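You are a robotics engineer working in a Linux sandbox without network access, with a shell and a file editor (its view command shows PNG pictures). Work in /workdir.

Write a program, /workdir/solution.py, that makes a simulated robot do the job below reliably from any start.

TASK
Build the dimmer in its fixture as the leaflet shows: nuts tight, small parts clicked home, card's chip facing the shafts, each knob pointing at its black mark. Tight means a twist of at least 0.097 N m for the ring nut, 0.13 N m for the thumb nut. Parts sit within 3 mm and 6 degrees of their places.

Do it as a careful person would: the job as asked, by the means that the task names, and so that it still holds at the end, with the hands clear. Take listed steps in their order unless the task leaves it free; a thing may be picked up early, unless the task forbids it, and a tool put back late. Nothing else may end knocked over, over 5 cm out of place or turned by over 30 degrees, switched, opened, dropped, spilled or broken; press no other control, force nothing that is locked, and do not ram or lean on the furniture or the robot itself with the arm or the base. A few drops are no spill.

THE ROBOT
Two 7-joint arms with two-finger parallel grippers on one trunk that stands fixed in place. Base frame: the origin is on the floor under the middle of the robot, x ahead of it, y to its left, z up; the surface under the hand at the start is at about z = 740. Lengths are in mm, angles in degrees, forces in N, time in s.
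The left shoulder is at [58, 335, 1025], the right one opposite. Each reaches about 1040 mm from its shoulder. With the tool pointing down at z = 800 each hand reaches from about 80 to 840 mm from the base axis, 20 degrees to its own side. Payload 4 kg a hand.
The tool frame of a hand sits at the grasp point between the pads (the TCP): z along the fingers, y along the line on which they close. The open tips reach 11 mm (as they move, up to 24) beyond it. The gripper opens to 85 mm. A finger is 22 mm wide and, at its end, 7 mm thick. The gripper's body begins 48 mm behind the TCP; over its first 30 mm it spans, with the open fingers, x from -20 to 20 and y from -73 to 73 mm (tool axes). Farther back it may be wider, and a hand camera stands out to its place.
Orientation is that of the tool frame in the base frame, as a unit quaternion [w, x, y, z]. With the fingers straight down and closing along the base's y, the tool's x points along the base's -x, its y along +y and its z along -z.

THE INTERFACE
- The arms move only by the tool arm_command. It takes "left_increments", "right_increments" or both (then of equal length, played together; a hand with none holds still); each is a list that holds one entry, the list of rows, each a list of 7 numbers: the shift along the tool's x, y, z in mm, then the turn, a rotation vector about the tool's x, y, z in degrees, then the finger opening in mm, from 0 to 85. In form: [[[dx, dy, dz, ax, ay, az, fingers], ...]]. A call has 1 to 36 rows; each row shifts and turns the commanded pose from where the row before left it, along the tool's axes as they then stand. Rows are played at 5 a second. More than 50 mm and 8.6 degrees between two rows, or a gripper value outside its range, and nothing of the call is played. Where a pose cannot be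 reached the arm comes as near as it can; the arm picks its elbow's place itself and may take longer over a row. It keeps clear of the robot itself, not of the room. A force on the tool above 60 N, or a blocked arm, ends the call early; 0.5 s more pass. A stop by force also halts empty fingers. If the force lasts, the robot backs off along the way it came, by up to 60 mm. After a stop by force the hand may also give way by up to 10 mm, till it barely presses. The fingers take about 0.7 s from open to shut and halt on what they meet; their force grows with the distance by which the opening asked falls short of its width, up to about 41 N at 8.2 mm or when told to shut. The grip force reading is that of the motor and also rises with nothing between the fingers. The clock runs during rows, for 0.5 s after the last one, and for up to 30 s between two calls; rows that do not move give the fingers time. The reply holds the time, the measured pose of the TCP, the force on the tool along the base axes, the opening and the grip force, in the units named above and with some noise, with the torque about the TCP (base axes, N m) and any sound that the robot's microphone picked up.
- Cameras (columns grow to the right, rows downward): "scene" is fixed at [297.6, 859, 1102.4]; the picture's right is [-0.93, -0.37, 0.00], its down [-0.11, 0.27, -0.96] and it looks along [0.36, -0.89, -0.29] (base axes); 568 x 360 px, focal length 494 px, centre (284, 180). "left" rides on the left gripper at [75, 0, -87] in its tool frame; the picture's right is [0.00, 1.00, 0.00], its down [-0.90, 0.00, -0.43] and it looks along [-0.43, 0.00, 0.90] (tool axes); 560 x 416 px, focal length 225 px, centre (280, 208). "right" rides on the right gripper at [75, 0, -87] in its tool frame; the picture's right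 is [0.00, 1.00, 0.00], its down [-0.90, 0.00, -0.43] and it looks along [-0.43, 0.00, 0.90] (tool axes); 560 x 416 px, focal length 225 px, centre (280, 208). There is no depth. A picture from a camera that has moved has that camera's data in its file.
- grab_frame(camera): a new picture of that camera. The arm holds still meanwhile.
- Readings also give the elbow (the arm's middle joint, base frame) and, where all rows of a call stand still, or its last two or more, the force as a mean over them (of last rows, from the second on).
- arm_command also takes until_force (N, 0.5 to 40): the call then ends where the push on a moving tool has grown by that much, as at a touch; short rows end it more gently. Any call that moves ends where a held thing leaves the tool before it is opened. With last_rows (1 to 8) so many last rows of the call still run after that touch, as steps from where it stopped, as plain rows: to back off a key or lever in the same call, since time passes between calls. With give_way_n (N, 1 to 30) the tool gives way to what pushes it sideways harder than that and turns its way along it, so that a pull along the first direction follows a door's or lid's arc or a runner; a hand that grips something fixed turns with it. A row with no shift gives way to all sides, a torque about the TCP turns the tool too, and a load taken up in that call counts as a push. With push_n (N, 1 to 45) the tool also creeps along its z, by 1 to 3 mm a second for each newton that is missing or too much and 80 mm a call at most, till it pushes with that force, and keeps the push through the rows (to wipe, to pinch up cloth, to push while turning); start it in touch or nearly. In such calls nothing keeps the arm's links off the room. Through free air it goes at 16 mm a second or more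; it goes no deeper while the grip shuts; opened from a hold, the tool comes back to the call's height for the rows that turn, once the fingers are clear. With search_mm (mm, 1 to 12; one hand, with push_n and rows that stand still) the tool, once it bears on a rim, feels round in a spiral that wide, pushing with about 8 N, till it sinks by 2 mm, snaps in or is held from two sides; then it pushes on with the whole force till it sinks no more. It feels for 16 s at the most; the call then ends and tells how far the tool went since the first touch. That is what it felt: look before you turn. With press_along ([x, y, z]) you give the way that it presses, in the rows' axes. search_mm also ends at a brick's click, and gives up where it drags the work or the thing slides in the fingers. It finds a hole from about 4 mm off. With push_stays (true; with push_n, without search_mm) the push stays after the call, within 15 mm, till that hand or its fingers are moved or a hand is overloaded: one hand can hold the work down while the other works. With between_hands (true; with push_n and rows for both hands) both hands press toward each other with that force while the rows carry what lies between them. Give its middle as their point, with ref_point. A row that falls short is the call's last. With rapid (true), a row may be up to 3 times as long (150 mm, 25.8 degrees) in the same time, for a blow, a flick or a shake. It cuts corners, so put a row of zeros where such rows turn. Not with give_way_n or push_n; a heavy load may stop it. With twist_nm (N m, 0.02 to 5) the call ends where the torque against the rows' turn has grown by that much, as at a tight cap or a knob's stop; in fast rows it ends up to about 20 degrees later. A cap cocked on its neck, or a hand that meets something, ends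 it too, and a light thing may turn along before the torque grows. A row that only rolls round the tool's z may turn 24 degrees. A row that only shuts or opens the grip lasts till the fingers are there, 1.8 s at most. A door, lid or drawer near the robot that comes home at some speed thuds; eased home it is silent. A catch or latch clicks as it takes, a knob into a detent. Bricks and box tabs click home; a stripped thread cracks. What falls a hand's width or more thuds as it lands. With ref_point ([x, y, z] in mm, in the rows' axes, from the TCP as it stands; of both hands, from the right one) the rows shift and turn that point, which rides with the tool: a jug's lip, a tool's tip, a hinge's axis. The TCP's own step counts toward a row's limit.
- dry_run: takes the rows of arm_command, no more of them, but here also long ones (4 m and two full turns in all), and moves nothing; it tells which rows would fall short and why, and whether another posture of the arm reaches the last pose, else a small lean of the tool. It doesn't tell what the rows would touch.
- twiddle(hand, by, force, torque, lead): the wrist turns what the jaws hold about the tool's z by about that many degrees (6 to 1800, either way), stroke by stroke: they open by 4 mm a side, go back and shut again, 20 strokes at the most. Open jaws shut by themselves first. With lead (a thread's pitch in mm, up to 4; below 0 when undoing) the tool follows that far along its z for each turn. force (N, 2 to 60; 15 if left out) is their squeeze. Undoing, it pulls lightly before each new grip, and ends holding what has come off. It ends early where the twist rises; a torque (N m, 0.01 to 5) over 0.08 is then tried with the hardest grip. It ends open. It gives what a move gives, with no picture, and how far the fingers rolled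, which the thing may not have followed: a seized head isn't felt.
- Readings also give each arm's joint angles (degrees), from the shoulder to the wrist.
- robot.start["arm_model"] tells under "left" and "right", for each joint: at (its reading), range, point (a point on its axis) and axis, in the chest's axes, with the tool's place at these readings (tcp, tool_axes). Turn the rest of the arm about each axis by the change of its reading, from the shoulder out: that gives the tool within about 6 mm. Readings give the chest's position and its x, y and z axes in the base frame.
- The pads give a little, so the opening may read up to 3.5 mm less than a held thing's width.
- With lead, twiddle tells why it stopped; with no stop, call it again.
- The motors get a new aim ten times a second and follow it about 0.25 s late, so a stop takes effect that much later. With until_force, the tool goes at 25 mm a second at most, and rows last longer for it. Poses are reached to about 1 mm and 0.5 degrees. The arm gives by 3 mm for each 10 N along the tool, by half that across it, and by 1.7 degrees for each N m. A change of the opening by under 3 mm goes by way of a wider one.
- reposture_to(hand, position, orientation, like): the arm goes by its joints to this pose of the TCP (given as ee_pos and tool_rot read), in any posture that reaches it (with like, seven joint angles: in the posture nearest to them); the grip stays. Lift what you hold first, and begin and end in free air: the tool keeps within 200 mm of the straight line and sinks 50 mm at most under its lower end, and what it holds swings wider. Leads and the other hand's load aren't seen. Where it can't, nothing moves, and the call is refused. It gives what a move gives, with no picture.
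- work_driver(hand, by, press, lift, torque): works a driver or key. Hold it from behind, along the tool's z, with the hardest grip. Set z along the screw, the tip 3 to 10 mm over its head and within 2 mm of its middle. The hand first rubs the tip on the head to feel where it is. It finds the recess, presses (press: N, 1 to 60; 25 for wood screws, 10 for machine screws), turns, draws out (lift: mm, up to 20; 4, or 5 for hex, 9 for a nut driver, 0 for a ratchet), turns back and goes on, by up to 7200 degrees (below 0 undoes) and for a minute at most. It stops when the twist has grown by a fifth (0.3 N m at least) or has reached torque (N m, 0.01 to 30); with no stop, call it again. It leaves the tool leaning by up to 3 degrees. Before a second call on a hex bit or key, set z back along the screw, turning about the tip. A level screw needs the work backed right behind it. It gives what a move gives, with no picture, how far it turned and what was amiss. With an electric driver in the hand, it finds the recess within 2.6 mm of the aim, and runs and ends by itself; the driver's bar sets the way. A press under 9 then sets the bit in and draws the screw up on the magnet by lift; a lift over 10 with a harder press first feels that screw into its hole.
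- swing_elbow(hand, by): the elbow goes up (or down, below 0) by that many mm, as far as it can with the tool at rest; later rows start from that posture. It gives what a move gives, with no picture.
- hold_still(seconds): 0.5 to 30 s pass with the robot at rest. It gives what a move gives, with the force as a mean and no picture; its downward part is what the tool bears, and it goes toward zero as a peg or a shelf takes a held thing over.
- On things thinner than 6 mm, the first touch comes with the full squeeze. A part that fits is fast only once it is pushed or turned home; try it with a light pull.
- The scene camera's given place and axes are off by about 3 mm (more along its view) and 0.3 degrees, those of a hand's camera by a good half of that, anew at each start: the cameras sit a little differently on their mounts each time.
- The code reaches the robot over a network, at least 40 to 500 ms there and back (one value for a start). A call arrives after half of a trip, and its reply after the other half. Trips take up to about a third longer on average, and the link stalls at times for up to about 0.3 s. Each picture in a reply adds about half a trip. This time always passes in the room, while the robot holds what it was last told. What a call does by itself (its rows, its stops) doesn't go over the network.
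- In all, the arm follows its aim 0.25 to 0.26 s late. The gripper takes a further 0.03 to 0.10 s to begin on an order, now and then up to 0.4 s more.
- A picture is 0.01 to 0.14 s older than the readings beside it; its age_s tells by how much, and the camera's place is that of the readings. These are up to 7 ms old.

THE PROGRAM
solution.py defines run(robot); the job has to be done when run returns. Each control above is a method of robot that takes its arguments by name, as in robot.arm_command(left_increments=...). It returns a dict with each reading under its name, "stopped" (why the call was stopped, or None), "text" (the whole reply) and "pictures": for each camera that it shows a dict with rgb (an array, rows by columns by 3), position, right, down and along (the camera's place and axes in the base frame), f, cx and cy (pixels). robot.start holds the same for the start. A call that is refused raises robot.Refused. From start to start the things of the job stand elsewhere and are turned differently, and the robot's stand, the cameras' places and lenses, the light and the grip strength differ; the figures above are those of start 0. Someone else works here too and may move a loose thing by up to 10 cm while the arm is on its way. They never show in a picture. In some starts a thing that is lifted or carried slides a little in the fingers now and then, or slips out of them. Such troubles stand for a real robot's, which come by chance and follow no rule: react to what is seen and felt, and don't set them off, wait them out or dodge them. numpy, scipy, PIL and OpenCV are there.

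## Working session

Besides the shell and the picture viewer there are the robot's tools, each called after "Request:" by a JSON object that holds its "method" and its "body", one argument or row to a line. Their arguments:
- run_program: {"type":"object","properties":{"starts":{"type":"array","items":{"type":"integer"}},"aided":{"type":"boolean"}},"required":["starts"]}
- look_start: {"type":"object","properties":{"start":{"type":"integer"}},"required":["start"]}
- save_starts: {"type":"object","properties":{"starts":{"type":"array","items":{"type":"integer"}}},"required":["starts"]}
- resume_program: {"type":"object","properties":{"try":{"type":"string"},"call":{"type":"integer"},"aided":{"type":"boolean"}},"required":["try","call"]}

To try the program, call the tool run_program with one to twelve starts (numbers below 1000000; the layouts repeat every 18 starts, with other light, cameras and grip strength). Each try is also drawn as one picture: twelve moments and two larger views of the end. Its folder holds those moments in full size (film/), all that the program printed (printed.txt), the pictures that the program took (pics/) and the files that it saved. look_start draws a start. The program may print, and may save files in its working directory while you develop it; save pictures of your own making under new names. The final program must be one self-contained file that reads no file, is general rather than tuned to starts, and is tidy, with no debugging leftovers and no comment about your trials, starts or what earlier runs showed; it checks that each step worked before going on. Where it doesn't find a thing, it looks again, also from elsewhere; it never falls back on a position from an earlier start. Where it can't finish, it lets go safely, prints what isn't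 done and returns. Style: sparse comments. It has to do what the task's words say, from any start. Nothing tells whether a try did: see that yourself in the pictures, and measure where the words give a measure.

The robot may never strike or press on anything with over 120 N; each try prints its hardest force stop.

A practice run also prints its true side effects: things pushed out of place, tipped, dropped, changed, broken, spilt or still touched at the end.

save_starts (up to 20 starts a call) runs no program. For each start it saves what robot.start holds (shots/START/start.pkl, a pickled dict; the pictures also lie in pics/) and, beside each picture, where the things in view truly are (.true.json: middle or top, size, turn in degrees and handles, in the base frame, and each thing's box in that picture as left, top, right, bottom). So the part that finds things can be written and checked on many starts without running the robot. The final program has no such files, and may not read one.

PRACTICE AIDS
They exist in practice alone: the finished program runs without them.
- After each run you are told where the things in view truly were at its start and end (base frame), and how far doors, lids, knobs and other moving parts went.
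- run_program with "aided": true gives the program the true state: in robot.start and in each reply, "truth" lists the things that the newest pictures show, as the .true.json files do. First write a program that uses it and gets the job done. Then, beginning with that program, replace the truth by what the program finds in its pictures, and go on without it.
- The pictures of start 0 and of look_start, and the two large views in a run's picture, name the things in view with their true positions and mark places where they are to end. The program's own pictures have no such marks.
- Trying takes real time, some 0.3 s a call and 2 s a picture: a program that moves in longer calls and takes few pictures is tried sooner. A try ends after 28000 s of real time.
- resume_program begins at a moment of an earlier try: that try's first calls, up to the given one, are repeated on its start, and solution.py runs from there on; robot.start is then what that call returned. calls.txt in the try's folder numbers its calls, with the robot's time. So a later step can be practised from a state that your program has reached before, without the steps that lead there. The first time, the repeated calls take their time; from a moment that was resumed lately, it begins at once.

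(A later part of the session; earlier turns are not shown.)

```bash
cd /workdir && cat src/e_find.py src/z_dev.py d1.py quick.py rp.py lib.py lg.sh
```

```text
# ---------------------------------------------------------------- finding things

def coloured(labels, colours):
    return np.isin(labels, [LABEL[name] for name in colours])


CELL = 4.0


def seen_from_above(views, colours, middle, height):
    """A grid of points at this height over the bench, and the share of views in which each has these colours."""
    P = middle + np.stack([*np.mgrid[-100:101, -140:141] * CELL, np.full((201, 281), height)], 2)
    total, seen = np.zeros((2, *P.shape[:2]), np.float32)
    for view in views:
        u = view.project(P).astype(np.float32)
        labels = cv2.remap(view.labels, u, None, cv2.INTER_NEAREST, borderValue=LABEL["hidden"])
        total += coloured(labels, colours)
        seen += labels != LABEL["hidden"]
    return P, np.where(seen > 0, total / np.maximum(seen, 1), 0.25).astype(np.float32)


def slab_guesses(kind, views, middle, count):
    """Poses at which a large part's top face fits the colours seen from above."""
    _, _, z, hx, hy, hz = kind.shape.boxes[0]
    P, chart = seen_from_above(views, kind.colours, middle, z + hz)
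    n = int((np.hypot(hx, hy) + 12) / CELL)
    Q = np.stack([*np.mgrid[-n:n + 1, -n:n + 1] * CELL, np.zeros((2 * n + 1, 2 * n + 1))], 2)
    yaws, scores = np.arange(-88, 92, 4), []
    for yaw in yaws:
        out = abs(Q @ rot(Z * yaw))[..., :2] - (hx, hy)
        face = (out.max(2) < 0) & (out.max(2) > (-12 if kind is fixture_kind else -hx))
        bands = [(abs(out[..., k] - 8) < 5) & (out[..., 1 - k] < 0) for k in (0, 1)]
        scores.append(np.minimum(*[cv2.filter2D(chart, -1, np.float32(face / face.sum() - band / band.sum()))
                                   for band in bands]))
    best, yaw = np.max(scores, 0), yaws[np.argmax(scores, 0)]
    for _ in range(count):
        peak = np.unravel_index(best.argmax(), best.shape)
        if best[peak] > 0.2:
            yield flat(*P[peak][:2], middle[2], yaw[peak]), best[peak]
        best[np.linalg.norm(P - P[peak], axis=2) < 70] = 0


def settle_on(kind, T, views, others=(), span=5.0, turn=3.0):
    """The part's pose near T as its edges show it."""
    angles = np.arange(-turn, turn + 0.1, 1.5 if kind.shape.radius > 50 else 6)
    T, _ = sweep(kind.shape, turned(T, angles), grid(span, max(span / 6, 0.6)), views, others)
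    T = fit(kind.shape, T, views, others=others)
    return Thing(kind, T, support(kind.shape, T, views, others)[0])


def find_large(kind, views, middle, others=()):
    found = []
    for T, _ in slab_guesses(kind, views, middle, 4):
        if clearance(apply(T, [(0, 0, 1)]), others) > 0:
            near = [view for view in views if view.shows(apply(T, kind.shape.points[::5])).mean() > 0.2]
            found += [settle_on(kind, guess, near, others, 12, 4.5) for guess in turned(T, (0, 180)) if near]
        if found and max(thing.score for thing in found) > 0.6:
            break
    return max(found, key=lambda thing: thing.score, default=None)


def floor_under(p, table, others):
    """The height of the bench, the fixture or the tray at p."""
    heights = [table]
    for shape, T in [thing for thing in others if thing.kind in (fixture_kind, tray_kind)]:
        x, y, _ = apply(inv(T), p)
        heights += [T[2, 3] + z + hz for bx, by, z, hx, hy, hz in shape.boxes
                    if hx > 20 and abs(x - bx) < hx and abs(y - by) < hy]
    return max(heights)


def silhouette(view, kind, T, on_bench=True):
    """The share of the part's colours within its outline, less that just outside; None if too little shows."""
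    hulls = [view.project(apply(T, P)) for P in (kind.face or kind.shape).solids]
    low = np.floor(np.vstack(hulls).min(0) - 6).astype(int)
    high = np.ceil(np.vstack(hulls).max(0) + 7).astype(int)
    if (low < -6).any() or (high > view.size + 6).any():
        return None
    low, high = np.maximum(low, 0), np.minimum(high, view.size)
    labels = view.labels[low[1]:high[1], low[0]:high[0]]
    mask = np.zeros(labels.shape, np.uint8)
    for u in hulls:
        cv2.fillConvexPoly(mask, cv2.convexHull(np.rint(8 * (u - low)).astype(np.int32)), 1, shift=3)
    inside = cv2.erode(mask, None) > 0
    band = cv2.dilate(mask, None, iterations=3) > cv2.dilate(mask, None)
    clear, own = labels != LABEL["hidden"], coloured(labels, kind.colours)
    if (inside & clear).sum() <= 0.7 * inside.sum() or not (band & clear).any():
        return None
    ground = (labels[band & clear] == LABEL["bench"]).mean() if on_bench else 1
    return (own[inside & clear].mean() - own[band & clear].mean()) * min(0.6 + ground, 1)


def hull(pixels):
    """The middle and the area of the pixels' convex hull."""
    m = cv2.moments(cv2.convexHull(pixels.astype(np.float32)))
    return np.array([m["m10"], m["m01"]]) / (m["m00"] + 1e-9), m["m00"]


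def blobs(mask):
    mask = cv2.morphologyEx(mask.astype(np.uint8), cv2.MORPH_OPEN, np.ones((2, 2), np.uint8))
    contours = cv2.findContours(mask, cv2.RETR_LIST, cv2.CHAIN_APPROX_SIMPLE)[0]
    return [hull(contour - 0.5) for contour in contours if cv2.contourArea(contour, True) < -2]


def small_guesses(kind, view, middle, others):
    """Poses at which a blob of the part's colour, or a nut's dark hole, has about the right size."""
    signs = [((kind.face or kind.shape).skin, coloured(view.labels, kind.colours))]
    if kind in NUTS:
        hole = (3.6 if kind is ring_kind else 2.6) * around(ALL_ROUND)
        signs.append((hole + Z * kind.shape.bounds[1][2], view.holes))
    for P, mask in signs:
        for pixel, area in blobs(mask):
            p = view.meets(pixel, middle[2] + P[:, 2].mean())
            if abs(p[0] - middle[0]) < 400 and abs(p[1] - middle[1]) < 560:
                T = flat(*p[:2], floor_under(p, middle[2], others))
                centre, expected = hull(view.project(apply(T, P)))
                if 0.35 * expected < area < 1.8 * expected:
                    yield shifted(T, p - view.meets(centre, p[2]))


def hole_light(view, kind, T):
    """The brightness of the middle of a part's top, as a share of that around it."""
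    top = Z * kind.shape.skin[:, 2].max()
    middle, rim = (view.colour(apply(T, top + r * around(np.arange(0, 360, 30)))).sum(1) for r in (1.0, 5.6))
    return middle.mean() / (np.median(rim) + 1)


def pointer(view, T):
    """The heading of the white line on a knob's top, and how clearly it stands out."""
    radii, across = np.arange(2.5, 8.3, 0.5), np.arange(-2.5, 2.6, 0.25)
    angles = np.arange(0, 360, 4)
    white = view.colour(apply(T, Z * 18.3 + radii[:, None, None] * around(angles))).min(2)
    ground, along = np.median(white), np.percentile(white, 35, axis=0)
    angle = angles[white.mean(0).argmax()]
    for _ in range(2):
        out, side = around([angle, angle + 90])
        strip = view.colour(apply(T, Z * 18.3 + radii[:, None, None] * out + across[:, None] * side)).min(2) - ground
        weight = np.maximum(strip - 0.4 * strip.max(1, keepdims=True), 1e-3)
        centres = (weight * across).sum(1) / weight.sum(1)
        lever = np.append(radii, [0] * 3)
        angle += np.degrees(np.polyfit(lever, np.append(centres, [0] * 3), 1)[0])
    return heading(T[:3, :3] @ around(angle)), (along.max() - ground) / (along.max() + 1)


def sighting(kind, view, T, table, others):
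    """The part near T in this view, scored by outline, edges and marks."""
    if kind.period:
        thing = settle_on(kind, T, [view], others, 1.5, 90)
    else:
        T = fit(kind.shape, T, [view], (20, 20, 0, 0, 0, 0), (2, 1.5, 1.5), others=others)
        thing = Thing(kind, T, support(kind.shape, T, [view], others)[0])
    thing.score = (silhouette(view, kind, thing.pose, T[2, 3] < table + 1) or 0) * min(0.3 + thing.score, 1)
    if (hole_light(view, kind, thing.pose) < 0.6) != (kind in NUTS):
        thing.score *= 0.4
    if kind.shape in (KNOB, RELAY):
        angle, clearly = pointer(view, thing.pose)
        if (clearly > 0.2) != (kind.shape is KNOB):
            thing.score *= 0.6
        if kind.shape is KNOB:
            thing.pose = flat(*thing.at, angle)
    return thing


def find_small(views, middle, others, reach=np.inf, centre=None):
    """The small parts that stand in these views, the surest first."""
    found = []
    for kind, view in itertools.product(SMALL, views):
        for T in small_guesses(kind, view, middle, others):
            if centre is not None and np.linalg.norm(T[:2, 3] - centre[:2]) > reach:
                continue
            free = all(clearance(apply(T, [Z * (10 if other.kind is tray_kind and kind.shape is LENS else 4)]), [other]) > 3
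                       for other in others)
            if free and (silhouette(view, kind, T, False) or 0) > 0.3:
                thing = sighting(kind, view, T, middle[2], others)
                agree = [silhouette(second, kind, thing.pose, False) for second in views if second is not view
                         and second.shows(apply(thing.pose, kind.shape.skin), others).mean() > 0.8]
                agree = [share for share in agree if share is not None]
                thing.score *= np.clip(0.6 + np.mean(agree), 0.6, 1) if agree else 0.95
                found.append(thing)
    kept = []
    for thing in sorted(found, key=lambda thing: -thing.score):
        if thing.score > 0.45 and all(np.linalg.norm(thing.at - other.at) > 12 for other in kept):
            kept.append(thing)
    return kept
import pickle as _pk, os as _os, time as _tm
np.set_printoptions(precision=2, suppress=True, linewidth=200)
_out = open('out.txt', 'w')
def say(*a): print(*a, file=_out, flush=True)
def six(T): return np.concatenate([T[:3, 3], rotvec(T)])
class Recorder:
    def __init__(s, robot, n=0):
        s.robot, s.start, s.Refused, s.n, s.pics = robot, robot.start, robot.Refused, n, 0
        s.file = open('calls.pkl', 'wb'); _pk.dump(('start', {}, robot.start), s.file); s.file.flush(); s.truth = {}
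    def __getattr__(s, name):
        def call(**kw):
            try: r = getattr(s.robot, name)(**kw)
            except s.Refused as e:
                say('   REFUSED', name, e); _pk.dump((name, kw, str(e)), s.file); raise
            s.n += 1
            keep = dict(r)
            if r.get('pictures'): keep['pictures'] = {c: {**p, 'rgb': cv2.imencode('.png', p['rgb'][..., ::-1])[1]} for c, p in r['pictures'].items()}
            _pk.dump((name, kw, keep), s.file); s.file.flush()
            opt = ' '.join(f'{k[0]}{len(v[0])}' if k.endswith('increments') else f'{k}={v}' for k, v in kw.items() if k not in ('position', 'orientation'))
            line = f'   #{s.n} {name[:3]} {opt}'
            if name == 'grab_frame': line += f' pic{s.pics}'; s.pics += 1
            hands = [h for h in ('left', 'right') if h + '_increments' in kw or kw.get('hand') == h]
            if 't' in r:
                line += f" t={r['t']}"
                for h in hands if len(hands) == 1 else []: line += f" {r[h+'_ee_pos']} F{r[h+'_force']} w{r[h+'_width']} g{r[h+'_grasp_force']}"
            if r.get('stopped'): line += ' STOP ' + str(r['stopped'])
            extra = [l for l in r.get('text', '').split('\n') if l.strip() and not l.startswith(('left_', 'right_', 't:', 'chest', 'left ', 'right ')) and l != r.get('stopped') and l not in str(r.get('stopped'))]
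            if name != 'grab_frame' and extra: line += ' | ' + ' | '.join(extra)
            say(line.replace('the force on the tool changed by as much as was asked', 'force').replace("; the commanded pose now lies on the row's line, as far along as the tool got", ' [line]').replace('; the commanded pose is now the measured one', ' [meas]').replace('stopped in ', '').replace(' (right hand)', '').replace(' (left hand)', ''))
            return r
        return call
import traceback as _tb
QUICK=False
_truth=[None]
def _tname(n): return n.replace(' lamp','').replace('blue relay','relay').replace('dimmer ','').replace('red driver ','').replace('ceramic ','')
def _cmp(kind,T):
    c=apply(T,(kind.shape.bounds[0]+kind.shape.bounds[1])/2)
    L=[t for t in _truth[0] or [] if _tname(t['name'])==kind.name]
    if not L: return ''
    t=min(L,key=lambda t:np.linalg.norm(c-t['centre']))
    y=wrap(t['yaw']+(-135 if kind.shape is KNOB else 90)-heading(T[:3,0]))
    return f" TRUE d={np.round(t['centre']-c,1)} yaw={y if kind.period or kind.shape is KNOB else 0:.0f} tilt={t.get('tilt')}"
def _wrap(cls,name,after=None,before=None):
    f=getattr(cls,name)
    def g(*a,**k):
        t0=_tm.process_time(); b=before(*a,**k) if before else None
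        r=f(*a,**k)
        if after: after(r,b,_tm.process_time()-t0,*a,**k)
        return r
    setattr(cls,name,g)
_look=Arm.look
def _look2(self):
    r=self.robot.grab_frame(camera=self.name); _truth[0]=r.get('truth'); picture=r['pictures'][self.name]
    self.eye.mounts = self.eye.mounts[-14:] + [inv(self.now) @ camera_pose(picture)]
    v=View(self.eye, picture, self.width); self.last=v
    _pk.dump(('meta',dict(arm=self.name,errors=self.eye.errors,mount=self.eye.mount,width=self.width,fixture=self.fixture,now=self.now,load=self.load and (self.load.kind.name,self.load.pose),
        built=[(t.kind.name,t.pose) for t in _job[0].built],loose=[(t.kind.name,t.pose,t.score) for t in _job[0].loose],caller=[f.name for f in _tb.extract_stack() if f.name not in ('g','_look2','<listcomp>')][-3:]),None),self.robot.file); self.robot.file.flush()
    return v
Arm.look=_look2
_job=[None]
_wrap(Job,'calibrate',lambda r,b,dt,j,a,T: say('>> cal',a.name,r,six(a.fixture),a.eye.errors))
_wrap(Job,'survey',lambda r,b,dt,j,w: say('>> survey',w.name,f'{dt:.0f}s',[(t.kind.name,*map(int,t.at[:2]),int(t.score*100)) for t in j.loose]))
_wrap(Job,'look_closely',lambda r,b,dt,j,a,t: say('>> hover',a.name,t.kind.name,f'{dt:.1f}s',None if r is None else f'{six(inv(t.pose)@r.pose)[[0,1,2,5]]} s={r.score:.2f}'+_cmp(t.kind,r.pose)))
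_wrap(Job,'plan_stop',lambda r,b,dt,j,t,g: say('>> STOP plan',r and (r[0],r[1].name,six(r[3]))))
_wrap(Job,'take',before=lambda j,a,t,g: say('>> take',a.name,t.kind.name,t.at,f'w={g.width} cost={g.cost:.1f} lean={between(g.tool[:3,2],-Z):.0f} yaw={a.split(t.pose@g.tool)[1]:.0f} stretch={a.stretch(t.pose@g.tool):.0f}'))
def _after_take(j,a):
    v=a.look(); say('>> taken',a.width,a.reply[a.name+'_grasp_force'],_cmp(a.load.kind,v.tool@a.load.pose))
Job.after_take=_after_take
_wrap(Job,'see_load',lambda r,b,dt,j,a,v: say('>> inhand',a.load.pose[:3,3]-b[:3,3],rotvec(a.load.pose@inv(b)),'sup %.2f %d'%support(a.load.kind.shape,v.tool@a.load.pose,[v]),_cmp(a.load.kind,v.tool@a.load.pose)),lambda j,a,v:a.load.pose.copy())
_wrap(Job,'base_pose',lambda r,b,dt,j,a,s,v: say('>> base',six(inv(a.fixture)@r)[[0,1,5]]))
_wrap(Job,'press',lambda r,b,dt,j,a,s,g,T,n: say('>> press',s.name,r,a.at-T[:3,3],f"{a.reply['t']-b:.0f}s"),lambda j,a,*x:a.reply['t'])
def _chk(r,b,dt,j,a,s,seat):
    T=a.fixture@j.built[-1].pose; say('>> check',six(inv(seat)@T)[[0,1,5]],'sup %.2f %d'%support(s.kind.shape,T,[a.last],j.assembly(a)[:-1]),_cmp(s.kind,T))
_wrap(Job,'check',_chk)
_wrap(Job,'do',before=lambda j,s: say('>> ====',s.name,'t=',max(a.reply['t'] for a in j.arms),'call',j.robot.n,_tm.strftime('%H:%M:%S'),f'cpu={_tm.process_time():.0f}'))
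_init=Job.__init__
def _init2(s,r): _init(s,r); _job[0]=s
Job.__init__=_init2
def _quick(j,step,seat): pass
_print=print
def print(*a,**k):
    if 'file' in k: _print(*a,**k)
    else: _print(*a); _print('>> !!',*a,file=_out,flush=True)
_run=run
def run(robot):
    if QUICK: Job.screw_down=_quick
    try: _run(Recorder(robot))
    except Exception: say('>> CRASH',_tb.format_exc())
    say('>> END',_tm.strftime('%H:%M:%S'),f'cpu={_tm.process_time():.0f}')
QUICK=True
from lib import *
KN={k.name:k for k in (fixture_kind,tray_kind,cover_kind,board_kind,card_kind,fuse_kind,*SMALL)}
def tname(n): return n.replace(' lamp','').replace('blue relay','relay').replace('dimmer ','').replace('red driver ','').replace('ceramic ','')
def calls(run):
    f=open(f'/workdir/runs/{run}/calls.pkl','rb')
    while 1:
        try: yield pickle.load(f)
        except (EOFError,pickle.UnpicklingError): return
def pics(run,want=lambda i,m:True):
    i=-1; n=-1
    for name,kw,r in calls(run):
        if name=='meta':
            if want(i,kw):
                p=dict(last['pictures'][kw['arm']]); p['rgb']=cv2.imdecode(p['rgb'],1)[...,::-1]
                e=Eye.__new__(Eye); e.mounts=[kw['mount']]; e.errors=kw['errors']
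                v=View(e,p,kw['width']); v.i=i; v.n=n; v.meta=kw; v.truth=last.get('truth') or []; v.F=kw['fixture']; v.caller=kw['caller']; v.run=run
                if v.F is not None:
                    v.built=[Thing(KN[k],v.F@T) for k,T in kw['built']]; v.loose=[Thing(KN[k],T,s) for k,T,s in kw['loose']]
                    v.large=v.built+[t for t in v.loose if t.kind.shape.radius>50]
                v.load=kw['load'] and Thing(KN[kw['load'][0]],v.tool@kw['load'][1])
                yield v
        else:
            n+=1
            if name=='grab_frame': i+=1; last=r
def true(v,kind,near):
    L=[t for t in v.truth if tname(t['name'])==kind.name]
    return min(L,key=lambda t:np.linalg.norm(near-t['centre']),default=None)
PAL=np.array([(255,0,255),(255,255,255),(0,0,0),(90,90,90),(0,0,255),(0,128,255),(0,255,255),(0,200,0),(255,0,0),(200,150,100)],np.uint8)
def labs(v,u,r=30,size=200):
    x,y=np.maximum(np.asarray(u).astype(int)-r,0); return cv2.resize(PAL[v.labels[y:y+2*r,x:x+2*r]],(size,size),interpolation=0)
def crop(v,u,r=30,size=200,items=None):
    return draw(v,items or [(KNOB,flat(0,0,0))],size,box=(*(u-r),*(u+r)),plain=not items)
"""dev: loads src into one namespace + drawing"""
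import glob,pickle,os,sys,time
for _f in sorted(glob.glob('/workdir/src/[a-y]*.py')): exec(compile(open(_f).read(),_f,'exec'))
from mont import mont
np.set_printoptions(precision=2,suppress=True,linewidth=160)
def draw(view,items,size=420,pad=12,box=None,others=(),plain=False):
    V=[view.visible(s,T,others) for s,T in items]
    u=np.vstack([v[1] for v in V]); n=np.vstack([v[2] for v in V])
    if box is None:
        uu=u if len(u) else np.vstack([view.project(apply(T,s.points)) for s,T in items])
        lo=uu.min(0)-pad; hi=uu.max(0)+pad
    else: lo,hi=np.array(box[:2],float),np.array(box[2:],float)
    s=size/max(hi-lo); W,H=((hi-lo)*s).astype(int)
    im=cv2.warpAffine(np.ascontiguousarray(view.rgb[...,::-1]),np.array([[s,0,-lo[0]*s],[0,s,-lo[1]*s]]),(int(W),int(H)),flags=cv2.INTER_CUBIC)
    if not plain:
      for a,b in zip((u-lo)*s,n[:,::-1]*(1,-1)): cv2.line(im,tuple(((a-1.5*b)*8).astype(int)),tuple(((a+1.5*b)*8).astype(int)),(255,0,255),1,cv2.LINE_AA,3)
    return im
def label(im,t):
    im=np.ascontiguousarray(im); cv2.putText(im,str(t),(3,13),0,.45,(0,0,0),3); cv2.putText(im,str(t),(3,13),0,.45,(255,255,255),1); return im
def show(ims,cols=4,out='v/a.png'): mont(ims,'/workdir/'+out,cols=cols,scale=1,rot=False)
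def six(T): return np.concatenate([T[:3,3],rotvec(T)])
#!/bin/bash
# lg.sh RUN [pattern]
grep -h -E "^>>|^Trace|^  File|Error" /workdir/runs/$1/out.txt | grep -E "${2:-.}" | sed -e 's/^>> //' -e 's/  */ /g' -e 's/\[ /[/g' -e 's/ \]/]/g' | cut -c1-${3:-220}
```

```bash
cd /workdir && cat src/f_job.py
```

```text
# ---------------------------------------------------------------- the job

@dataclasses.dataclass
class Step:
    """A part and its seat on the base part; rim is the height over the seat at which it first can touch."""
    name: str
    kind: Kind
    base: Kind
    seat: np.ndarray
    rim: float
    push: float = 0.0
    thread: float = 0.0
    pitch: float = 0.0
    torque: float = 0.0


MARK = 135.0
STEPS = [
    Step("board", board_kind, fixture_kind, flat(0, 0, 20), 7),
    Step("relay", relay_kind, board_kind, flat(13, 40, 2.5), 4.5, push=18),
    Step("card", card_kind, board_kind, flat(13, 0, 2), 5.3, push=14),
    Step("fuse", fuse_kind, board_kind, flat(13, -40, 9.5), 5, push=26),
    Step("cover", cover_kind, fixture_kind, flat(0, 0, 14), 55),
    *[Step(f"{side} thumb nut", thumb_kind, fixture_kind, flat(0, y, 44), 13, thread=4.8, pitch=0.8, torque=0.2)
      for side, y in (("left", STUD_Y), ("right", -STUD_Y))],
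    *[Step(f"ring nut of the {colour} channel", ring_kind, board_kind, flat(SHAFT_X, y, 24), 25,
           thread=5.4, pitch=0.75, torque=0.15) for colour, y in CHANNELS.items()],
    *[Step(f"{colour} lens", lens_kinds[colour], cover_kind, flat(LENS_X, y, 24), 6, push=12)
      for colour, y in CHANNELS.items()],
    *[Step(f"{colour} knob", knob_kinds[colour], board_kind, flat(SHAFT_X, y, 35, MARK), 14, push=15)
      for colour, y in CHANNELS.items()],
]
IN_TRAY = {card_kind: flat(25, 45, 4), fuse_kind: flat(24.5, -45, 15.3)}
# Places to look from, beside the fixture: x, y outward, height, yaw, lean.
STATIONS = [(-50, 215, 160, 10, 0), (50, 215, 150, 179, 25), (-95, 125, 160, -15, 0), (70, 335, 150, 170, 25),
            (-75, 345, 160, 35, 0), (70, 125, 150, 190, 30)]
FIXTURE_VIEWS = [(30, 50, 95, 0, 30), (20, 50, 110, 0, 0), (-10, 40, 110, 90, 0), (-30, 50, 110, 179, 12)]
PARK = (-120, 400, 160, 170, 0)
BENCH = np.array([600.0, 0.0, 740.0])


def clicked(reply):
    return "heard" in reply["text"] and any(word in reply["text"] for word in ("snap", "click"))


class Job:
    def __init__(self, robot):
        self.robot = robot
        self.arms = [Arm(robot, name) for name in ("left", "right")]
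        self.middle = BENCH
        self.built, self.loose, self.views = [Thing(fixture_kind, np.eye(4))], [], []

    # ------------------------------------------------------------ moving

    def assembly(self, arm):
        return [Thing(thing.kind, arm.fixture @ thing.pose) for thing in self.built]

    def station(self, arm, x, y, height, yaw, lean):
        return arm.eased(downward(self.middle + (x, y * arm.side, height), yaw * arm.side, lean))

    def headroom(self, arm, T, P):
        """How far the tool has to rise from T for its points P to pass over everything."""
        P = apply(T, P)
        rise = self.middle[2] + (30 if arm.load else 86) - P[:, 2].min()
        for shape, U in self.assembly(arm) + self.loose if arm.load else ():
            Q = apply(inv(U), P)
            over = ((Q > shape.bounds[0] - 25) & (Q < shape.bounds[1] + 25))[:, :2].all(1)
            if over.any():
                rise = max(rise, apply(U, shape.skin)[:, 2].max() + 12 - P[over, 2].min())
        return rise

    def route(self, arm, target):
        """Up, across at a safe height and down again, keeping away from the leaflet behind the fixture."""
        corners = []
        if apart(arm.aim, target) > 60 or arm.load:
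            corners = [shifted(T, -X * max(T[0, 3] - self.middle[0] - 40, 0)) for T in (arm.aim, target)]
        path = arm.path([*corners, target], 28)
        P = gripper(round(max(arm.width, arm.fingers))).skin[::3]
        if arm.load:
            P = np.vstack([P, apply(arm.load.pose, arm.load.kind.shape.skin)])
        heights = np.array([T[2, 3] + self.headroom(arm, arm.eased(T, REACH + 2), P) for T in path])
        steps = abs(np.subtract.outer(*[np.arange(len(path))] * 2))
        heights = (heights - 14 * np.maximum(steps - 1, 0)).max(1)
        if not arm.load:
            heights = np.maximum(heights, [T[2, 3] for T in path])
        return [arm.eased(pose((*T[:2, 3], z), T[:3, :3]), REACH + 2) for T, z in zip(path, heights)]

    def travel(self, arm, target, fingers=None):
        """Takes the tool to the target, or with a load to a place above it."""
        other = self.arms[arm is self.arms[0]]
        if apart(other.now, self.station(other, *PARK)) > 40:
            self.travel_alone(other, self.station(other, *PARK))
        self.travel_alone(arm, target, fingers)

    def travel_alone(self, arm, target, fingers=None):
        way = self.route(arm, target)
        reply = arm.go(*way, *[target] * (not arm.load), fingers=fingers, speed=32, rest=3)
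        if reply["stopped"] or apart(arm.now, target) > 12:
            raise Trouble(f"the {arm.name} hand did not get to its place: {reply['stopped']}")

    def both_to(self, station):
        moves = {}
        for arm in self.arms:
            target = self.station(arm, *station)
            moves[arm] = arm.rows(self.route(arm, target) + [target], 85)
        together(moves, rest=3)

    # ------------------------------------------------------------ looking

    def find_fixture(self):
        pictures = self.robot.start["pictures"]
        views = [View(arm.eye, pictures[arm.name], arm.width) for arm in self.arms]
        views.append(View(Eye(pictures["scene"], np.eye(4)), pictures["scene"]))
        for station in STATIONS:
            for T, _ in slab_guesses(fixture_kind, views, BENCH, 1):
                self.middle = T[:3, 3]
                if all(self.calibrate(arm, T) for arm in self.arms):
                    self.middle = np.mean([arm.fixture[:3, 3] for arm in self.arms], 0)
                    return
            self.middle = BENCH
            self.both_to(station)
            views = views[-4:] + [arm.look() for arm in self.arms]
        raise Trouble("the fixture was not found")

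    def calibrate(self, arm, T):
        views = []
        for station in FIXTURE_VIEWS:
            self.travel(arm, self.station(arm, *station))
            views.append(arm.look())
        arm.eye.errors = np.zeros(7)
        arm.fixture = calibrate(arm.eye, sweep(FIXTURE, turned(T, range(-4, 5, 2)), grid(10, 1.5), views)[0], views)
        return support(FIXTURE, arm.fixture, views)[0] > 0.55

    def large(self, arm):
        return self.assembly(arm) + [thing for thing in self.loose if thing.kind.shape.radius > 50]

    def survey(self, wanted):
        """Looks over the bench from one pair of places after another, till a part of this kind is seen."""
        self.loose, self.views = [], []
        for k in range(0, len(STATIONS), 2):
            views = []
            for station in STATIONS[k:k + 2]:
                self.both_to(station)
                views += [arm.look() for arm in self.arms]
            for kind in (tray_kind, cover_kind, board_kind):
                if all(thing.kind is not kind for thing in self.built + self.loose):
                    found = find_large(kind, views, self.middle, self.large(self.arms[0]))
                    self.loose += [found] if found and found.score > 0.45 else []
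            self.note(find_small(views, self.middle, self.large(self.arms[0])))
            self.views = self.views or views
            if self.candidates(wanted):
                return
        raise Trouble(f"no {wanted.name} was found")

    def note(self, things):
        self.loose = [old for old in self.loose if old.kind not in SMALL
                      or all(apart(old.pose, new.pose) > 12 for new in things)] + things

    def candidates(self, kind):
        if kind in IN_TRAY:
            return [Thing(kind, thing.pose @ IN_TRAY[kind]) for thing in self.loose if thing.kind is tray_kind]
        return sorted([thing for thing in self.loose if thing.kind is kind and thing.score > 0.55],
                      key=lambda thing: -min(thing.score, 0.75))

    def look_closely(self, arm, thing):
        """Renews what is known of the things around the part, and returns it as it now stands."""
        view = arm.look()
        for old in [old for old in self.loose if old.kind not in SMALL and apart(old.pose, thing.pose) < 100]:
            self.loose.remove(old)
            others = self.large(arm)
            new = settle_on(old.kind, old.pose, [view], others)
            if new.score < 0.5 and (old.kind is thing.kind or thing.kind in IN_TRAY):
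                new = find_large(old.kind, [view], self.middle, others)
            self.loose.append(new if new and new.score > 0.45 else old)
            if self.loose[-1] is old and (old.kind is thing.kind or thing.kind in IN_TRAY):
                self.loose.pop()
        if thing in self.loose:
            self.loose.remove(thing)
        self.note(find_small([view], self.middle, self.large(arm), 150, thing.at))
        near = [new for new in self.candidates(thing.kind) if apart(new.pose, thing.pose) < 150]
        return min(near, key=lambda new: apart(new.pose, thing.pose), default=None)

    # ------------------------------------------------------------ fetching

    def plan(self, thing, choices, goals, staging=False):
        fixed = self.assembly(self.arms[0])
        here = fixed + [other for other in self.loose if other is not thing]
        return choose(self.arms, choices, thing.pose, goals, here, here if staging else fixed)

    def fetch(self, kind, goals):
        """Picks up a part of this kind with a grip that suits one of the goals; returns the arm and that goal."""
        for _ in range(8):
            if not self.candidates(kind):
                self.survey(kind)
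            thing = min(self.candidates(kind), key=lambda thing: apart(thing.pose, self.arms[0].fixture @ goals[0])
                        - 2000 * min(thing.score, 0.7))
            cost, arm, grip, goal = self.plan(thing, kind.grips, goals)
            spot = None
            if cost > 25 and kind not in IN_TRAY:
                cost, arm, grip, spot = self.plan_stop(thing, goals) or (cost, arm, grip, None)
            if arm is None:
                raise Trouble(f"the {kind.name} is out of reach")
            tool = thing.pose @ grip.tool
            up = max(42, self.middle[2] + 56 + tip_depth(grip.width) - tool[2, 3])
            self.travel(arm, arm.eased(shifted(tool, Z * up)), min(grip.width + 24, 85))
            seen = self.look_closely(arm, thing)
            if seen is None:
                continue
            turn = wrap(heading(seen.pose[:3, 0]) - heading(thing.pose[:3, 0]))
            if kind.period == 180 and abs(turn) > 90:
                seen.pose, turn = turned(seen.pose, [180])[0], wrap(turn + 180)
            if apart(seen.pose, thing.pose) > 12 or abs(turn) > 15:
                continue
            self.take(arm, seen, grip)
            if spot is None:
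                return arm, grip, goal
            self.put_down(arm, grip, arm.fixture @ spot)
        raise Trouble(f"the {kind.name} could not be picked up")

    def take(self, arm, thing, grip):
        tool = thing.pose @ grip.tool
        above = thing.kind.shape.bounds[1][2] - grip.tool[2, 3] + tip_depth(grip.width) + 6
        arm.go(arm.eased(shifted(tool, Z * min(above, arm.at[2] - tool[2, 3])), REACH + 2),
               fingers=grip.width + SPARE, speed=15, rest=3)
        arm.settle(tool, 0.9, 2, speed=5, until_force=5)
        if arm.reply["stopped"] or arm.error(tool)[0] > 2.5:
            raise Trouble(f"the fingers did not get round the {thing.kind.name}")
        arm.grip(0)
        if not grip.width - 2.5 < arm.width < grip.width + 2:
            raise Trouble(f"the fingers closed to {arm.width} mm on the {thing.kind.name}")
        miss = apply(inv(arm.now), tool[:3, 3])
        arm.load = Thing(thing.kind, pose(miss * (1, 0, 1)) @ inv(grip.shut))
        self.loose = [other for other in self.loose if other is not thing]
        self.after_take(arm)
        arm.go(shifted(arm.aim, Z * 12), speed=4)
        self.check_grip(arm, grip)

    def after_take(self, arm):
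        pass

    def check_grip(self, arm, grip):
        if arm.width < grip.width - 2.5 or "left the tool" in (arm.reply["stopped"] or ""):
            name, arm.load = arm.load.kind.name, None
            raise Trouble(f"the {name} slipped out of the fingers")

    def free_spots(self, thing):
        """Poses on the bench at which the survey showed nothing but bench, the handiest first."""
        low, high = thing.kind.shape.bounds
        P = np.array(list(itertools.product(np.arange(low[0] - 16, high[0] + 20, 8),
                                            np.arange(low[1] - 16, high[1] + 20, 8), [0])))
        cells, share = seen_from_above(self.views, ("bench",), self.middle, 0)
        own = thing.kind.shape.distance(apply(inv(thing.pose), cells.reshape(-1, 3))).reshape(share.shape) < 6
        free, spots = (share > 0.3) | own, []
        for x, y, yaw in itertools.product(range(-180, 161, 20), range(-400, 381, 20), range(0, 180, 15)):
            T = flat(*self.middle + (x, y, 0), yaw)
            i, j = np.rint((apply(T, P) - cells[0, 0])[:, :2].T / CELL).astype(int)
            if free[i.clip(0, free.shape[0] - 1), j.clip(0, free.shape[1] - 1)].all():
                spots += turned(T, (0, 180))
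        return sorted(spots, key=lambda T: apart(T, thing.pose) + 5 * max(
            min(np.linalg.norm((T[:3, 3] - arm.shoulder)[:2]) for arm in self.arms) - 640, 0))

    def plan_stop(self, thing, goals):
        """A plan for setting the part down where it can be gripped anew."""
        rough, tried = rough_grips(thing.kind), []
        for T in self.free_spots(thing):
            if len(tried) < 40 and all(apart(T, U) > 50 or between(T[:3, 0], U[:3, 0]) > 25 for U in tried):
                tried.append(T)
                plan = self.plan(thing, rough, [inv(self.arms[0].fixture) @ T], True)
                self.loose.remove(thing)
                then = plan[1] and self.plan(Thing(thing.kind, T), thing.kind.grips, goals)
                self.loose.append(thing)
                if then and then[0] < 14:
                    return plan
        return None

    def put_down(self, arm, grip, T):
        tool = T @ inv(arm.load.pose)
        self.travel(arm, tool)
        self.check_grip(arm, grip)
        arm.go(shifted(tool, Z * 20), speed=10)
        arm.go(shifted(tool, -Z * 10), speed=2, until_force=4)
        self.loose.append(Thing(arm.load.kind, T))
        self.let_go(arm)

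    def let_go(self, arm, up=45):
        arm.aim, arm.load = arm.now, None
        arm.grip(min(arm.width + RELEASE, 85))
        arm.go(shifted(arm.aim, Z * 6), arm.eased(shifted(arm.aim, Z * up), REACH + 2), speed=12, rest=3)

    # ------------------------------------------------------------ fitting

    def base_pose(self, arm, step, view):
        """Where the part that carries this one is, as this picture shows it."""
        things = self.assembly(arm)
        base = next(thing for thing in things if thing.kind is step.base)
        others = [thing for thing in things if thing is not base]
        if arm.load:
            others.append((arm.load.kind.shape, view.tool @ arm.load.pose))
        return fit(base.kind.shape, base.pose, [view], (1, 1, 0, 0, 0, 0.3), (2, 1.5, 1.5), others=others)

    def see_load(self, arm, view):
        kind, T = arm.load.kind, view.tool @ arm.load.pose
        if kind is not fuse_kind:
            frame = pose(apply(view.tool, Z * 18), T[:3, :3] @ rot(Z * heading(T[:3, :3].T @ view.tool[:3, 0])))
            T = fit(kind.shape, T, [view], (1, 0.3, 0, 0, 0.5 * (kind.period > 0), 0.5 * (kind.period > 0)), frame=frame)
        if kind.shape is KNOB:
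            angle, clearly = pointer(view, T)
            T = turned(T, [wrap(angle - heading(T[:3, 0])) * (clearly > 0.2)])[0]
        arm.load.pose = inv(view.tool) @ T

    def insert(self, arm, step, grip, turn):
        """Brings the held part onto its seat, or a nut onto its thread; returns the seat."""
        base = next(thing for thing in self.assembly(arm) if thing.kind is step.base).pose
        self.travel(arm, base @ step.seat @ turn @ inv(arm.load.pose))
        for attempt in range(3):
            self.check_grip(arm, grip)
            tool = base @ step.seat @ turn @ inv(arm.load.pose)
            arm.settle(arm.eased(shifted(tool, Z * (step.rim + 9)), REACH + 2), 1.5, 2, speed=5, until_force=5)
            self.check_grip(arm, grip)
            view = arm.look()
            self.see_load(arm, view)
            base = self.base_pose(arm, step, view)
            seat = base @ step.seat @ turn
            tool = seat @ inv(arm.load.pose)
            arm.settle(arm.eased(shifted(tool, Z * (step.rim + 3)), REACH + 4), 0.6, 3, speed=3)
            if self.press(arm, step, grip, tool, 2 + attempt):
                return seat
            arm.go(shifted(arm.aim, Z * (tool[2, 3] + step.rim + 4 - arm.at[2])), speed=4)
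        raise Trouble(f"the {step.name} did not go home")

    def press(self, arm, step, grip, tool, search):
        def gap():
            return arm.at[2] - tool[2, 3] - step.thread

        def push(**options):
            down = [float(v) for v in -arm.now[2, :3]]
            return arm.play([arm.still()] * (3 if options else 12), push_n=step.push or 9, press_along=down, **options)

        if step.rim > 40:
            arm.go(shifted(tool, Z * 30), speed=4, until_force=4, rest=2)
        heard = clicked(arm.go(shifted(tool, -Z * 2.5), speed=1.5, until_force=4))
        self.check_grip(arm, grip)
        if not heard and gap() > (step.rim - 1.3 if step.push else 1.5):
            heard = clicked(push(search_mm=search))
        if not heard and gap() < step.rim - 1.3 and (step.push or gap() > 1.5):
            heard = clicked(push())
        self.check_grip(arm, grip)
        return heard if step.push else gap() < 1.5

    def screw_down(self, step, seat):
        """Turns a nut till the twist has twice risen to the torque."""
        grip = step.kind.grips[0]
        low = 2.5 if step.kind is ring_kind else 4.5
        arm = min(self.arms, key=lambda arm: arm.stretch(downward(apply(arm.fixture, seat[:3, 3]))))
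        p = apply(arm.fixture, seat[:3, 3]) + Z * low
        depth, rolled, tight = tip_depth(grip.width), 0.0, 0

        def place(up):
            R = arm.eased(downward(p + Z * (up + depth), arm.bearing(p) + 255), REACH + 2)[:3, :3]
            return pose(p + Z * up - R[:, 2] * depth, R)

        self.travel(arm, place(45), grip.width + SPARE)
        for _ in range(10):
            left = step.thread - step.pitch * rolled / 360
            arm.settle(place(max(left, 1.0)), 0.7, 3, fingers=grip.width + SPARE, speed=5, until_force=5)
            if arm.reply["stopped"]:
                break
            reply = arm.read(self.robot.twiddle(hand=arm.name, by=900, lead=step.pitch, torque=step.torque))
            arm.aim, arm.fingers = arm.now, min(arm.width, 85)
            rolled += abs(reply["fingers rolled"])
            tight = tight + 1 if "torque asked" in (reply["stopped"] or "") else 0
            if (tight > 1 and abs(reply["fingers rolled"]) < 30) or left < -1.5:
                break
        self.let_go(arm)
        if tight < 2:
            raise Trouble(f"the {step.name} did not come tight")

    def do(self, step):
        kind = step.kind
        turns = [flat(0, 0, 0, a) for a in range(0, 360, 360 if kind.shape is KNOB else kind.period or 15)]
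        base = next(thing for thing in self.built if thing.kind is step.base).pose
        goals = [base @ step.seat @ turn for turn in turns]
        arm, grip, goal = self.fetch(kind, goals)
        seat = self.insert(arm, step, grip, inv(base @ step.seat) @ goal)
        self.let_go(arm)
        self.check(arm, step, seat)
        if step.thread:
            self.screw_down(step, self.built[-1].pose)

    def check(self, arm, step, seat):
        view = arm.look()
        if step.kind.shape.radius > 50:
            seat = fit(step.kind.shape, seat, [view], (2, 2, 0, 0, 0, 1), others=self.assembly(arm))
        self.built.append(Thing(step.kind, inv(arm.fixture) @ seat))

    def back_off(self):
        for arm in self.arms:
            if arm.at[2] < self.middle[2] + 110:
                self.let_go(arm, 30)
            arm.load = None
        self.loose = []


def run(robot):
    job, left = Job(robot), list(STEPS)
    try:
        job.find_fixture()
        while left:
            for attempt in range(4):
                try:
                    job.do(left[0])
                    break
                except Trouble as trouble:
                    print(f"{left[0].name}: {trouble}")
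                    job.back_off()
            else:
                raise Trouble(f"gave up on the {left[0].name}")
            left.pop(0)
    except Trouble as trouble:
        print(f"{trouble}; not done:", ", ".join(step.name for step in left))
    job.both_to(PARK)
```

```bash
cd /workdir && ./lg.sh 015_start0 '' 200 | grep -v "^survey" | head -170; ls runs/015_start0 | head -20
```

```text
cal left True [639.33 -9.99 739.83 0.02 0.06 -0.01] [1.4 -0.63 -0.12 -0.2 0. 0.15 0.47]
cal right True [640.02 -9.4 739.62 0.04 0.06 -0.2] [2. 0.12 -3.05 0.08 -0.09 0.08 0.39]
==== board t= 47.9 call 18 21:10:50 cpu=5
hover left board 0.4s [-0.19 -0.47 0. 0.04] s=0.73 TRUE d=[1. -0.2 -0.2] yaw=-0 tilt=0
take left board [779.99 231.21 739.72] w=16.5 cost=1.0 lean=5 yaw=229 stretch=713
taken 17.0 41.1 TRUE d=[0.3 0. -0.5] yaw=-0 tilt=0
inhand [-0.3 0.09 0.16] [-0.01 -0.58 0.06] sup 0.68 168 TRUE d=[0.4 -0.2 -0.3] yaw=-0 tilt=1
base [0.27 -0.42 0.01]
press board True [0.68 -0.43 -0.01] 3s
check [-0.32 -0.18 -0.26] sup 0.72 226 TRUE d=[0.7 -0.4 -0.3] yaw=0 tilt=0
==== relay t= 106.2 call 41 21:12:13 cpu=13
STOP plan (np.float64(4.038663599757302), 'right', array([-79.63, -99.72, -0.16, -0.02, -0.06, 0.01]))
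hover right relay 0.7s [-1.09 -0.2 -0. 7.06] s=0.95 TRUE d=[0.8 -1.1 0.3] yaw=178 tilt=0
take right relay [828.2 -109.94 739.72] w=19 cost=4.0 lean=20 yaw=179 stretch=695
taken 19.3 40.5 TRUE d=[0.7 -1. 0.4] yaw=179 tilt=0
hover right relay 0.6s [0.91 1.38 0.24 0.22] s=0.88 TRUE d=[0. -0.5 0.3] yaw=179 tilt=0
take right relay [560.96 -107.47 739.72] w=19 cost=0.0 lean=0 yaw=180 stretch=551
taken 19.2 41.1 TRUE d=[0.1 -0.2 1.3] yaw=180 tilt=2
inhand [0.03 0.04 -0.] [-0. 0.03 0.22] sup 0.56 30 TRUE d=[0.4 -0.8 0.9] yaw=180 tilt=3
base [0.5 -0.42 -0.2]
press relay True [-0.19 -0.09 -0.51] 5s
check [0. 0. 0.] sup 0.49 45 TRUE d=[0.2 -0.1 0.9] yaw=179 tilt=1
==== card t= 171.0 call 73 21:13:48 cpu=17
hover right card 0.4s [0.12 0.39 -0. 0.2] s=1.00 TRUE d=[0.1 -1. -0.2] yaw=-0 tilt=0
take right card [664.93 -234.03 743.72] w=3.6 cost=0.0 lean=0 yaw=270 stretch=615
taken 3.9 36.6 TRUE d=[0.1 -1.8 -0.2] yaw=0 tilt=3
inhand [-0.81 -0.6 0.] [-0. 0.04 1.25] sup 0.60 48 TRUE d=[-0.2 -1.3 -0.2] yaw=1 tilt=2
base [0.45 0.48 -0.22]
press card True [-1.92 -0.11 -0.18] 6s
check [0. 0. 0.] sup 0.35 48 TRUE d=[-1.5 -1. -0.1] yaw=1 tilt=0
==== fuse t= 205.7 call 92 21:14:43 cpu=18
hover right fuse 0.4s [-0.2 -0.33 0. -0.25] s=1.00 TRUE d=[-0.3 -0.6 -0.] yaw=0 tilt=9
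take right fuse [664.26 -324.37 755.02] w=32 cost=2.0 lean=10 yaw=180 stretch=663
taken 31.8 40.5 TRUE d=[0.9 -0.3 -0.1] yaw=0 tilt=9
inhand [0. 0. 0.] [0. -0. 0.] sup 0.00 0 TRUE d=[0.7 -0.3 -0.1] yaw=0 tilt=9
base [-0.34 0.82 -0.12]
press fuse True [0.03 -1.1 -1.16] 5s
check [0. 0. -0.] sup 0.00 0 TRUE d=[0.5 -1.3 -0.1] yaw=0 tilt=9
==== cover t= 239.4 call 110 21:15:47 cpu=19
STOP plan (np.float64(8.721782273426077), 'right', array([-99.63, -99.72, -0.18, -0.02, -0.06, 0.01]))
hover right cover 0.6s [-0.01 -0.54 0. -0.45] s=0.81 TRUE d=[-0.1 -1.1 0.3] yaw=0 tilt=0
take right cover [766.14 -2.9 739.72] w=58 cost=6.4 lean=30 yaw=91 stretch=728
taken 57.9 40.3 TRUE d=[-0.2 -2. 0.2] yaw=0 tilt=0
hover right cover 0.6s [0.29 1.54 -0. 0.03] s=0.81 TRUE d=[-0.3 -0.8 0.5] yaw=0 tilt=0
take right cover [540.35 -107.24 739.48] w=58 cost=0.0 lean=0 yaw=270 stretch=532
taken 58.0 40.9 TRUE d=[-0.3 -1.1 0.4] yaw=0 tilt=0
inhand [0.2 -0.16 0.] [-0. 0.55 -0.04] sup 0.67 179 TRUE d=[0. -0.9 0.8] yaw=0 tilt=0
base [0. 0. -0.]
press cover True [-0.54 -0.81 1.37] 7s
check [-0.44 -0.52 -0.01] sup 0.80 294 TRUE d=[0.4 -1.1 0.4] yaw=0 tilt=0
==== left thumb nut t= 302.3 call 140 21:17:31 cpu=23
hover left thumb nut 0.9s [-0.35 -0.17 0. 0.] s=0.93 TRUE d=[0.6 -0.3 0.3] yaw=0 tilt=0
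take left thumb nut [502.42 230.26 739.72] w=17.6 cost=0.0 lean=0 yaw=120 stretch=457
taken 18.1 41.2 TRUE d=[0.9 -0.3 0.2] yaw=0 tilt=0
inhand [-0.1 0.16 -0.] [0. -0. -0.] sup 0.85 41 TRUE d=[-50.8 219.8 -66.7] yaw=0 tilt=0
base [-0.31 0.31 -0.01]
press left thumb nut True [0.14 -0.1 4.36] 3s
check [0. 0. -0.] sup 0.33 56 TRUE d=[-50.1 220.7 -43.9] yaw=0 tilt=0
==== right thumb nut t= 335.5 call 157 21:18:21 cpu=25
hover left thumb nut 0.7s [-0.13 0.23 0. 0.] s=0.87 TRUE d=[0.1 -0.4 0.3] yaw=0 tilt=0
take left thumb nut [588.91 311.4 739.72] w=17.6 cost=1.0 lean=5 yaw=105 stretch=524
taken 18.1 40.9 TRUE d=[0.7 -0.6 0.2] yaw=0 tilt=1
inhand [0.07 0.22 0.01] [0. -0. 0.] sup 0.85 41 TRUE d=[0.4 0.1 -0.3] yaw=0 tilt=1
base [-0.27 -0.26 0.07]
press right thumb nut True [0. 0.16 4.52] 6s
check [0. -0. -0.] sup 0.36 56 TRUE d=[0.8 0.3 5.2] yaw=0 tilt=0
==== ring nut of the red channel t= 371.9 call 176 21:19:17 cpu=27
hover left ring nut 0.4s [-0.28 0.1 -0. 0.] s=0.70 TRUE d=[0.8 0.1 -0.2] yaw=0 tilt=0
take left ring nut [508.17 61.93 739.72] w=14.6 cost=0.0 lean=0 yaw=135 stretch=525
taken 14.9 40.5 TRUE d=[0.8 -0. 0.9] yaw=0 tilt=0
inhand [-0.4 0.3 0.] [-0. 0. 0.] sup 0.79 52 TRUE d=[1.2 -0.9 1.] yaw=0 tilt=1
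base [0.01 -0.3 -0.07]
press ring nut of the red channel True [0.43 -0.35 4.86] 21s
check [0. 0. 0.] sup 0.36 66 TRUE d=[1.5 -0.7 5.6] yaw=0 tilt=0
==== ring nut of the yellow channel t= 422.5 call 194 21:21:13 cpu=33
hover left ring nut 0.9s [-0.22 0.26 -0. -0.] s=0.72 TRUE d=[0.4 0.1 -0.2] yaw=0 tilt=0
take left ring nut [509.48 130.85 739.72] w=14.6 cost=0.0 lean=0 yaw=135 stretch=494
taken 14.3 40.4 TRUE d=[0.6 -0.8 0.8] yaw=0 tilt=1
inhand [-0.63 0.33 -0.] [-0. 0. -0.] sup 0.81 47 TRUE d=[0.6 -0.2 1.1] yaw=0 tilt=1
base [0.66 -0.82 -0.06]
press ring nut of the yellow channel True [-0.3 0.57 4.68] 21s
check [-0. 0. 0.] sup 0.49 65 TRUE d=[0.9 -0.2 5.7] yaw=0 tilt=0
==== ring nut of the green channel t= 475.4 call 213 21:23:16 cpu=39
hover left ring nut 0.3s [-0.12 0.12 0. -0.] s=0.73 TRUE d=[1.3 -0.9 -0.2] yaw=0 tilt=0
take left ring nut [523.65 273.89 739.72] w=14.6 cost=0.0 lean=0 yaw=135 stretch=470
taken 14.7 40.8 TRUE d=[0.5 -0.6 0.8] yaw=0 tilt=1
inhand [-0.34 0.4 0.] [-0. 0. 0.] sup 0.80 54 TRUE d=[1. -0.8 0.6] yaw=0 tilt=1
base [0.81 -0.76 -0.06]
press ring nut of the green channel True [-0.23 0.64 5.49] 4s
check [0. 0. -0.] sup 0.41 65 TRUE d=[0.8 -0.2 5.7] yaw=0 tilt=0
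==== ring nut of the blue channel t= 507.8 call 230 21:24:10 cpu=42
hover left ring nut 0.3s [0.05 0.07 0. 0.] s=0.62 TRUE d=[0.8 -0.5 -0.2] yaw=0 tilt=0
take left ring nut [668.07 379.53 739.72] w=14.6 cost=0.0 lean=0 yaw=135 stretch=612
taken 14.2 40.9 TRUE d=[0.7 -1.1 0.8] yaw=0 tilt=0
inhand [0.03 0.37 0.] [-0. -0. 0.] sup 0.72 47 TRUE d=[0.9 -0.7 0.3] yaw=0 tilt=0
base [1.08 -1.08 -0.14]
press ring nut of the blue channel True [-0.2 1.21 5.] 19s
check [0. -0. 0.] sup 0.48 65 TRUE d=[0.6 1.1 5.7] yaw=0 tilt=0
==== red lens t= 555.6 call 247 21:25:48 cpu=46
hover right red lens 0.2s [0.86 0.15 0. 0.] s=0.93 TRUE d=[0.1 -0.8 0.4] yaw=0 tilt=0
take right red lens [604.93 -414.16 739.72] w=12 cost=0.0 lean=0 yaw=270 stretch=554
taken 11.7 40.5 TRUE d=[-0.2 -1.1 1.5] yaw=0 tilt=4
inhand [-1.8 -0.17 -0.] [0. -0. -0.] sup 0.67 24 TRUE d=[0.3 0.6 1.7] yaw=0 tilt=3
base [0.04 -0.18 -0.12]
press red lens True [-0.94 0.26 -1.01] 2s
check [0. 0. -0.] sup 0.29 39 TRUE d=[-1.4 0.7 0.5] yaw=0 tilt=0
==== yellow lens t= 592.0 call 263 21:26:39 cpu=49
hover left yellow lens 0.4s [-0.18 0.75 -0. 0.] s=0.88 TRUE d=[1.2 -0.4 0.4] yaw=0 tilt=0
take left yellow lens [533.79 22.43 739.72] w=12 cost=0.0 lean=0 yaw=150 stretch=568
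taken 12.0 41.5 TRUE d=[0.2 -0.6 0.4] yaw=0 tilt=0
inhand [0.04 0.05 0.] [-0. -0. 0.] sup 0.63 24 TRUE d=[0.8 -0.9 0.] yaw=0 tilt=0
base [-0.71 0.86 0.19]
press yellow lens True [0.78 -0.63 3.9] 2s
check [0. -0. 0.] sup 0.56 40 TRUE d=[1.4 -0.9 0.3] yaw=0 tilt=0
==== green lens t= 629.9 call 280 21:27:28 cpu=55
hover left green lens 0.6s None
hover left green lens 0.6s None
hover left green lens 0.8s None
hover left green lens 0.7s None
hover left green lens 0.8s None
hover left green lens 0.7s None
hover left green lens 0.9s None
hover left green lens 0.8s None
!! green lens: the green lens could not be picked up
==== green lens t= 869.1 call 347 21:32:43 cpu=124
hover left green lens 0.5s None
hover left green lens 0.9s None
hover left green lens 0.8s None
hover left green lens 0.9s None
hover left green lens 0.5s None
hover left green lens 0.6s None
hover left green lens 1.5s [-0.22 1.37 -0. -0.] s=0.66 TRUE d=[0.6 -0.9 0.3] yaw=0 tilt=0
take left green lens [630.38 128.93 745.83] w=12 cost=0.0 lean=0 yaw=90 stretch=608
taken 12.0 41.0 TRUE d=[0.8 -2.2 0.4] yaw=0 tilt=1
inhand [1.26 0.1 0.] [0. 0. 0.] sup 0.65 25 TRUE d=[0.3 -0.1 -0.1] yaw=0 tilt=1
base [0.13 0.17 0.19]
press green lens True [0.12 0.45 0.32] 2s
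check [-0. -0. 0.] sup 0.60 39 TRUE d=[0.4 -0.2 0.3] yaw=0 tilt=0
==== blue lens t= 1102.6 call 424 21:38:07 cpu=174
hover right blue lens 0.3s [0.28 -0.36 -0. -0.] s=0.90 TRUE d=[-0. -0.3 0.4] yaw=0 tilt=0
take right blue lens [487.04 -303.7 739.72] w=12 cost=0.0 lean=0 yaw=270 stretch=432
taken 12.1 40.4 TRUE d=[0.2 -0.6 0.6] yaw=0 tilt=1
inhand [-0.77 -0. -0.] [0. 0. -0.] sup 0.68 24 TRUE d=[-0.3 -0.6 0.6] yaw=0 tilt=0
base [-0.29 0.58 -0.01]
press blue lens True [-0.7 -1.05 -0.13] 5s
check [0. 0. -0.] sup 0.64 40 TRUE d=[-0.6 -1.1 0.6] yaw=0 tilt=0
==== red knob t= 1144.1 call 443 21:39:10 cpu=179
hover left red knob 0.7s [0.75 -0.16 -0. -0.72] s=0.91 TRUE d=[0.5 0.3 0.3] yaw=-1 tilt=0
take left red knob [564.6 185.77 739.72] w=20.4 cost=0.0 lean=0 yaw=249 stretch=528
taken 21.2 40.6 TRUE d=[0.4 -0.6 0.3] yaw=-1 tilt=2
inhand [-0.3 0.25 0.] [-0.02 0.02 -7.39] sup 0.62 45 TRUE d=[0.2 0.3 0.7] yaw=-7 tilt=2
base [0.06 -0.12 -0.21]
press red knob False [0.87 -0.07 3.26] 5s
inhand [-0.19 0.07 0.] [0. -0. 1.32] sup 0.66 45 TRUE d=[0.3 -0.5 0.4] yaw=-6 tilt=2
base [0.19 -0.2 -0.14]
press red knob False [0.83 -0.22 2.96] 6s
inhand [0.05 -0.09 0.] [-0. 0. -0.59] sup 0.59 45 TRUE d=[0.7 0.1 0.8] yaw=-7 tilt=1
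base [0.27 -0.02 -0.35]
press red knob False [0.79 0.15 2.86] 6s
!! red knob: the red knob did not go home
==== red knob t= 1210.8 call 478 21:41:24 cpu=180
!! red knob: no red knob was found
==== red knob t= 1260.8 call 496 21:42:34 cpu=190
!! red knob: no red knob was found
==== red knob t= 1314.4 call 514 21:43:56 cpu=201
!! red knob: no red knob was found
!! gave up on the red knob; not done: red knob, yellow knob, green knob, blue knob
END 21:45:34 cpu=212
calls.pkl
calls.txt
film
film.png
out.txt
pics
printed.txt
solution.py
```

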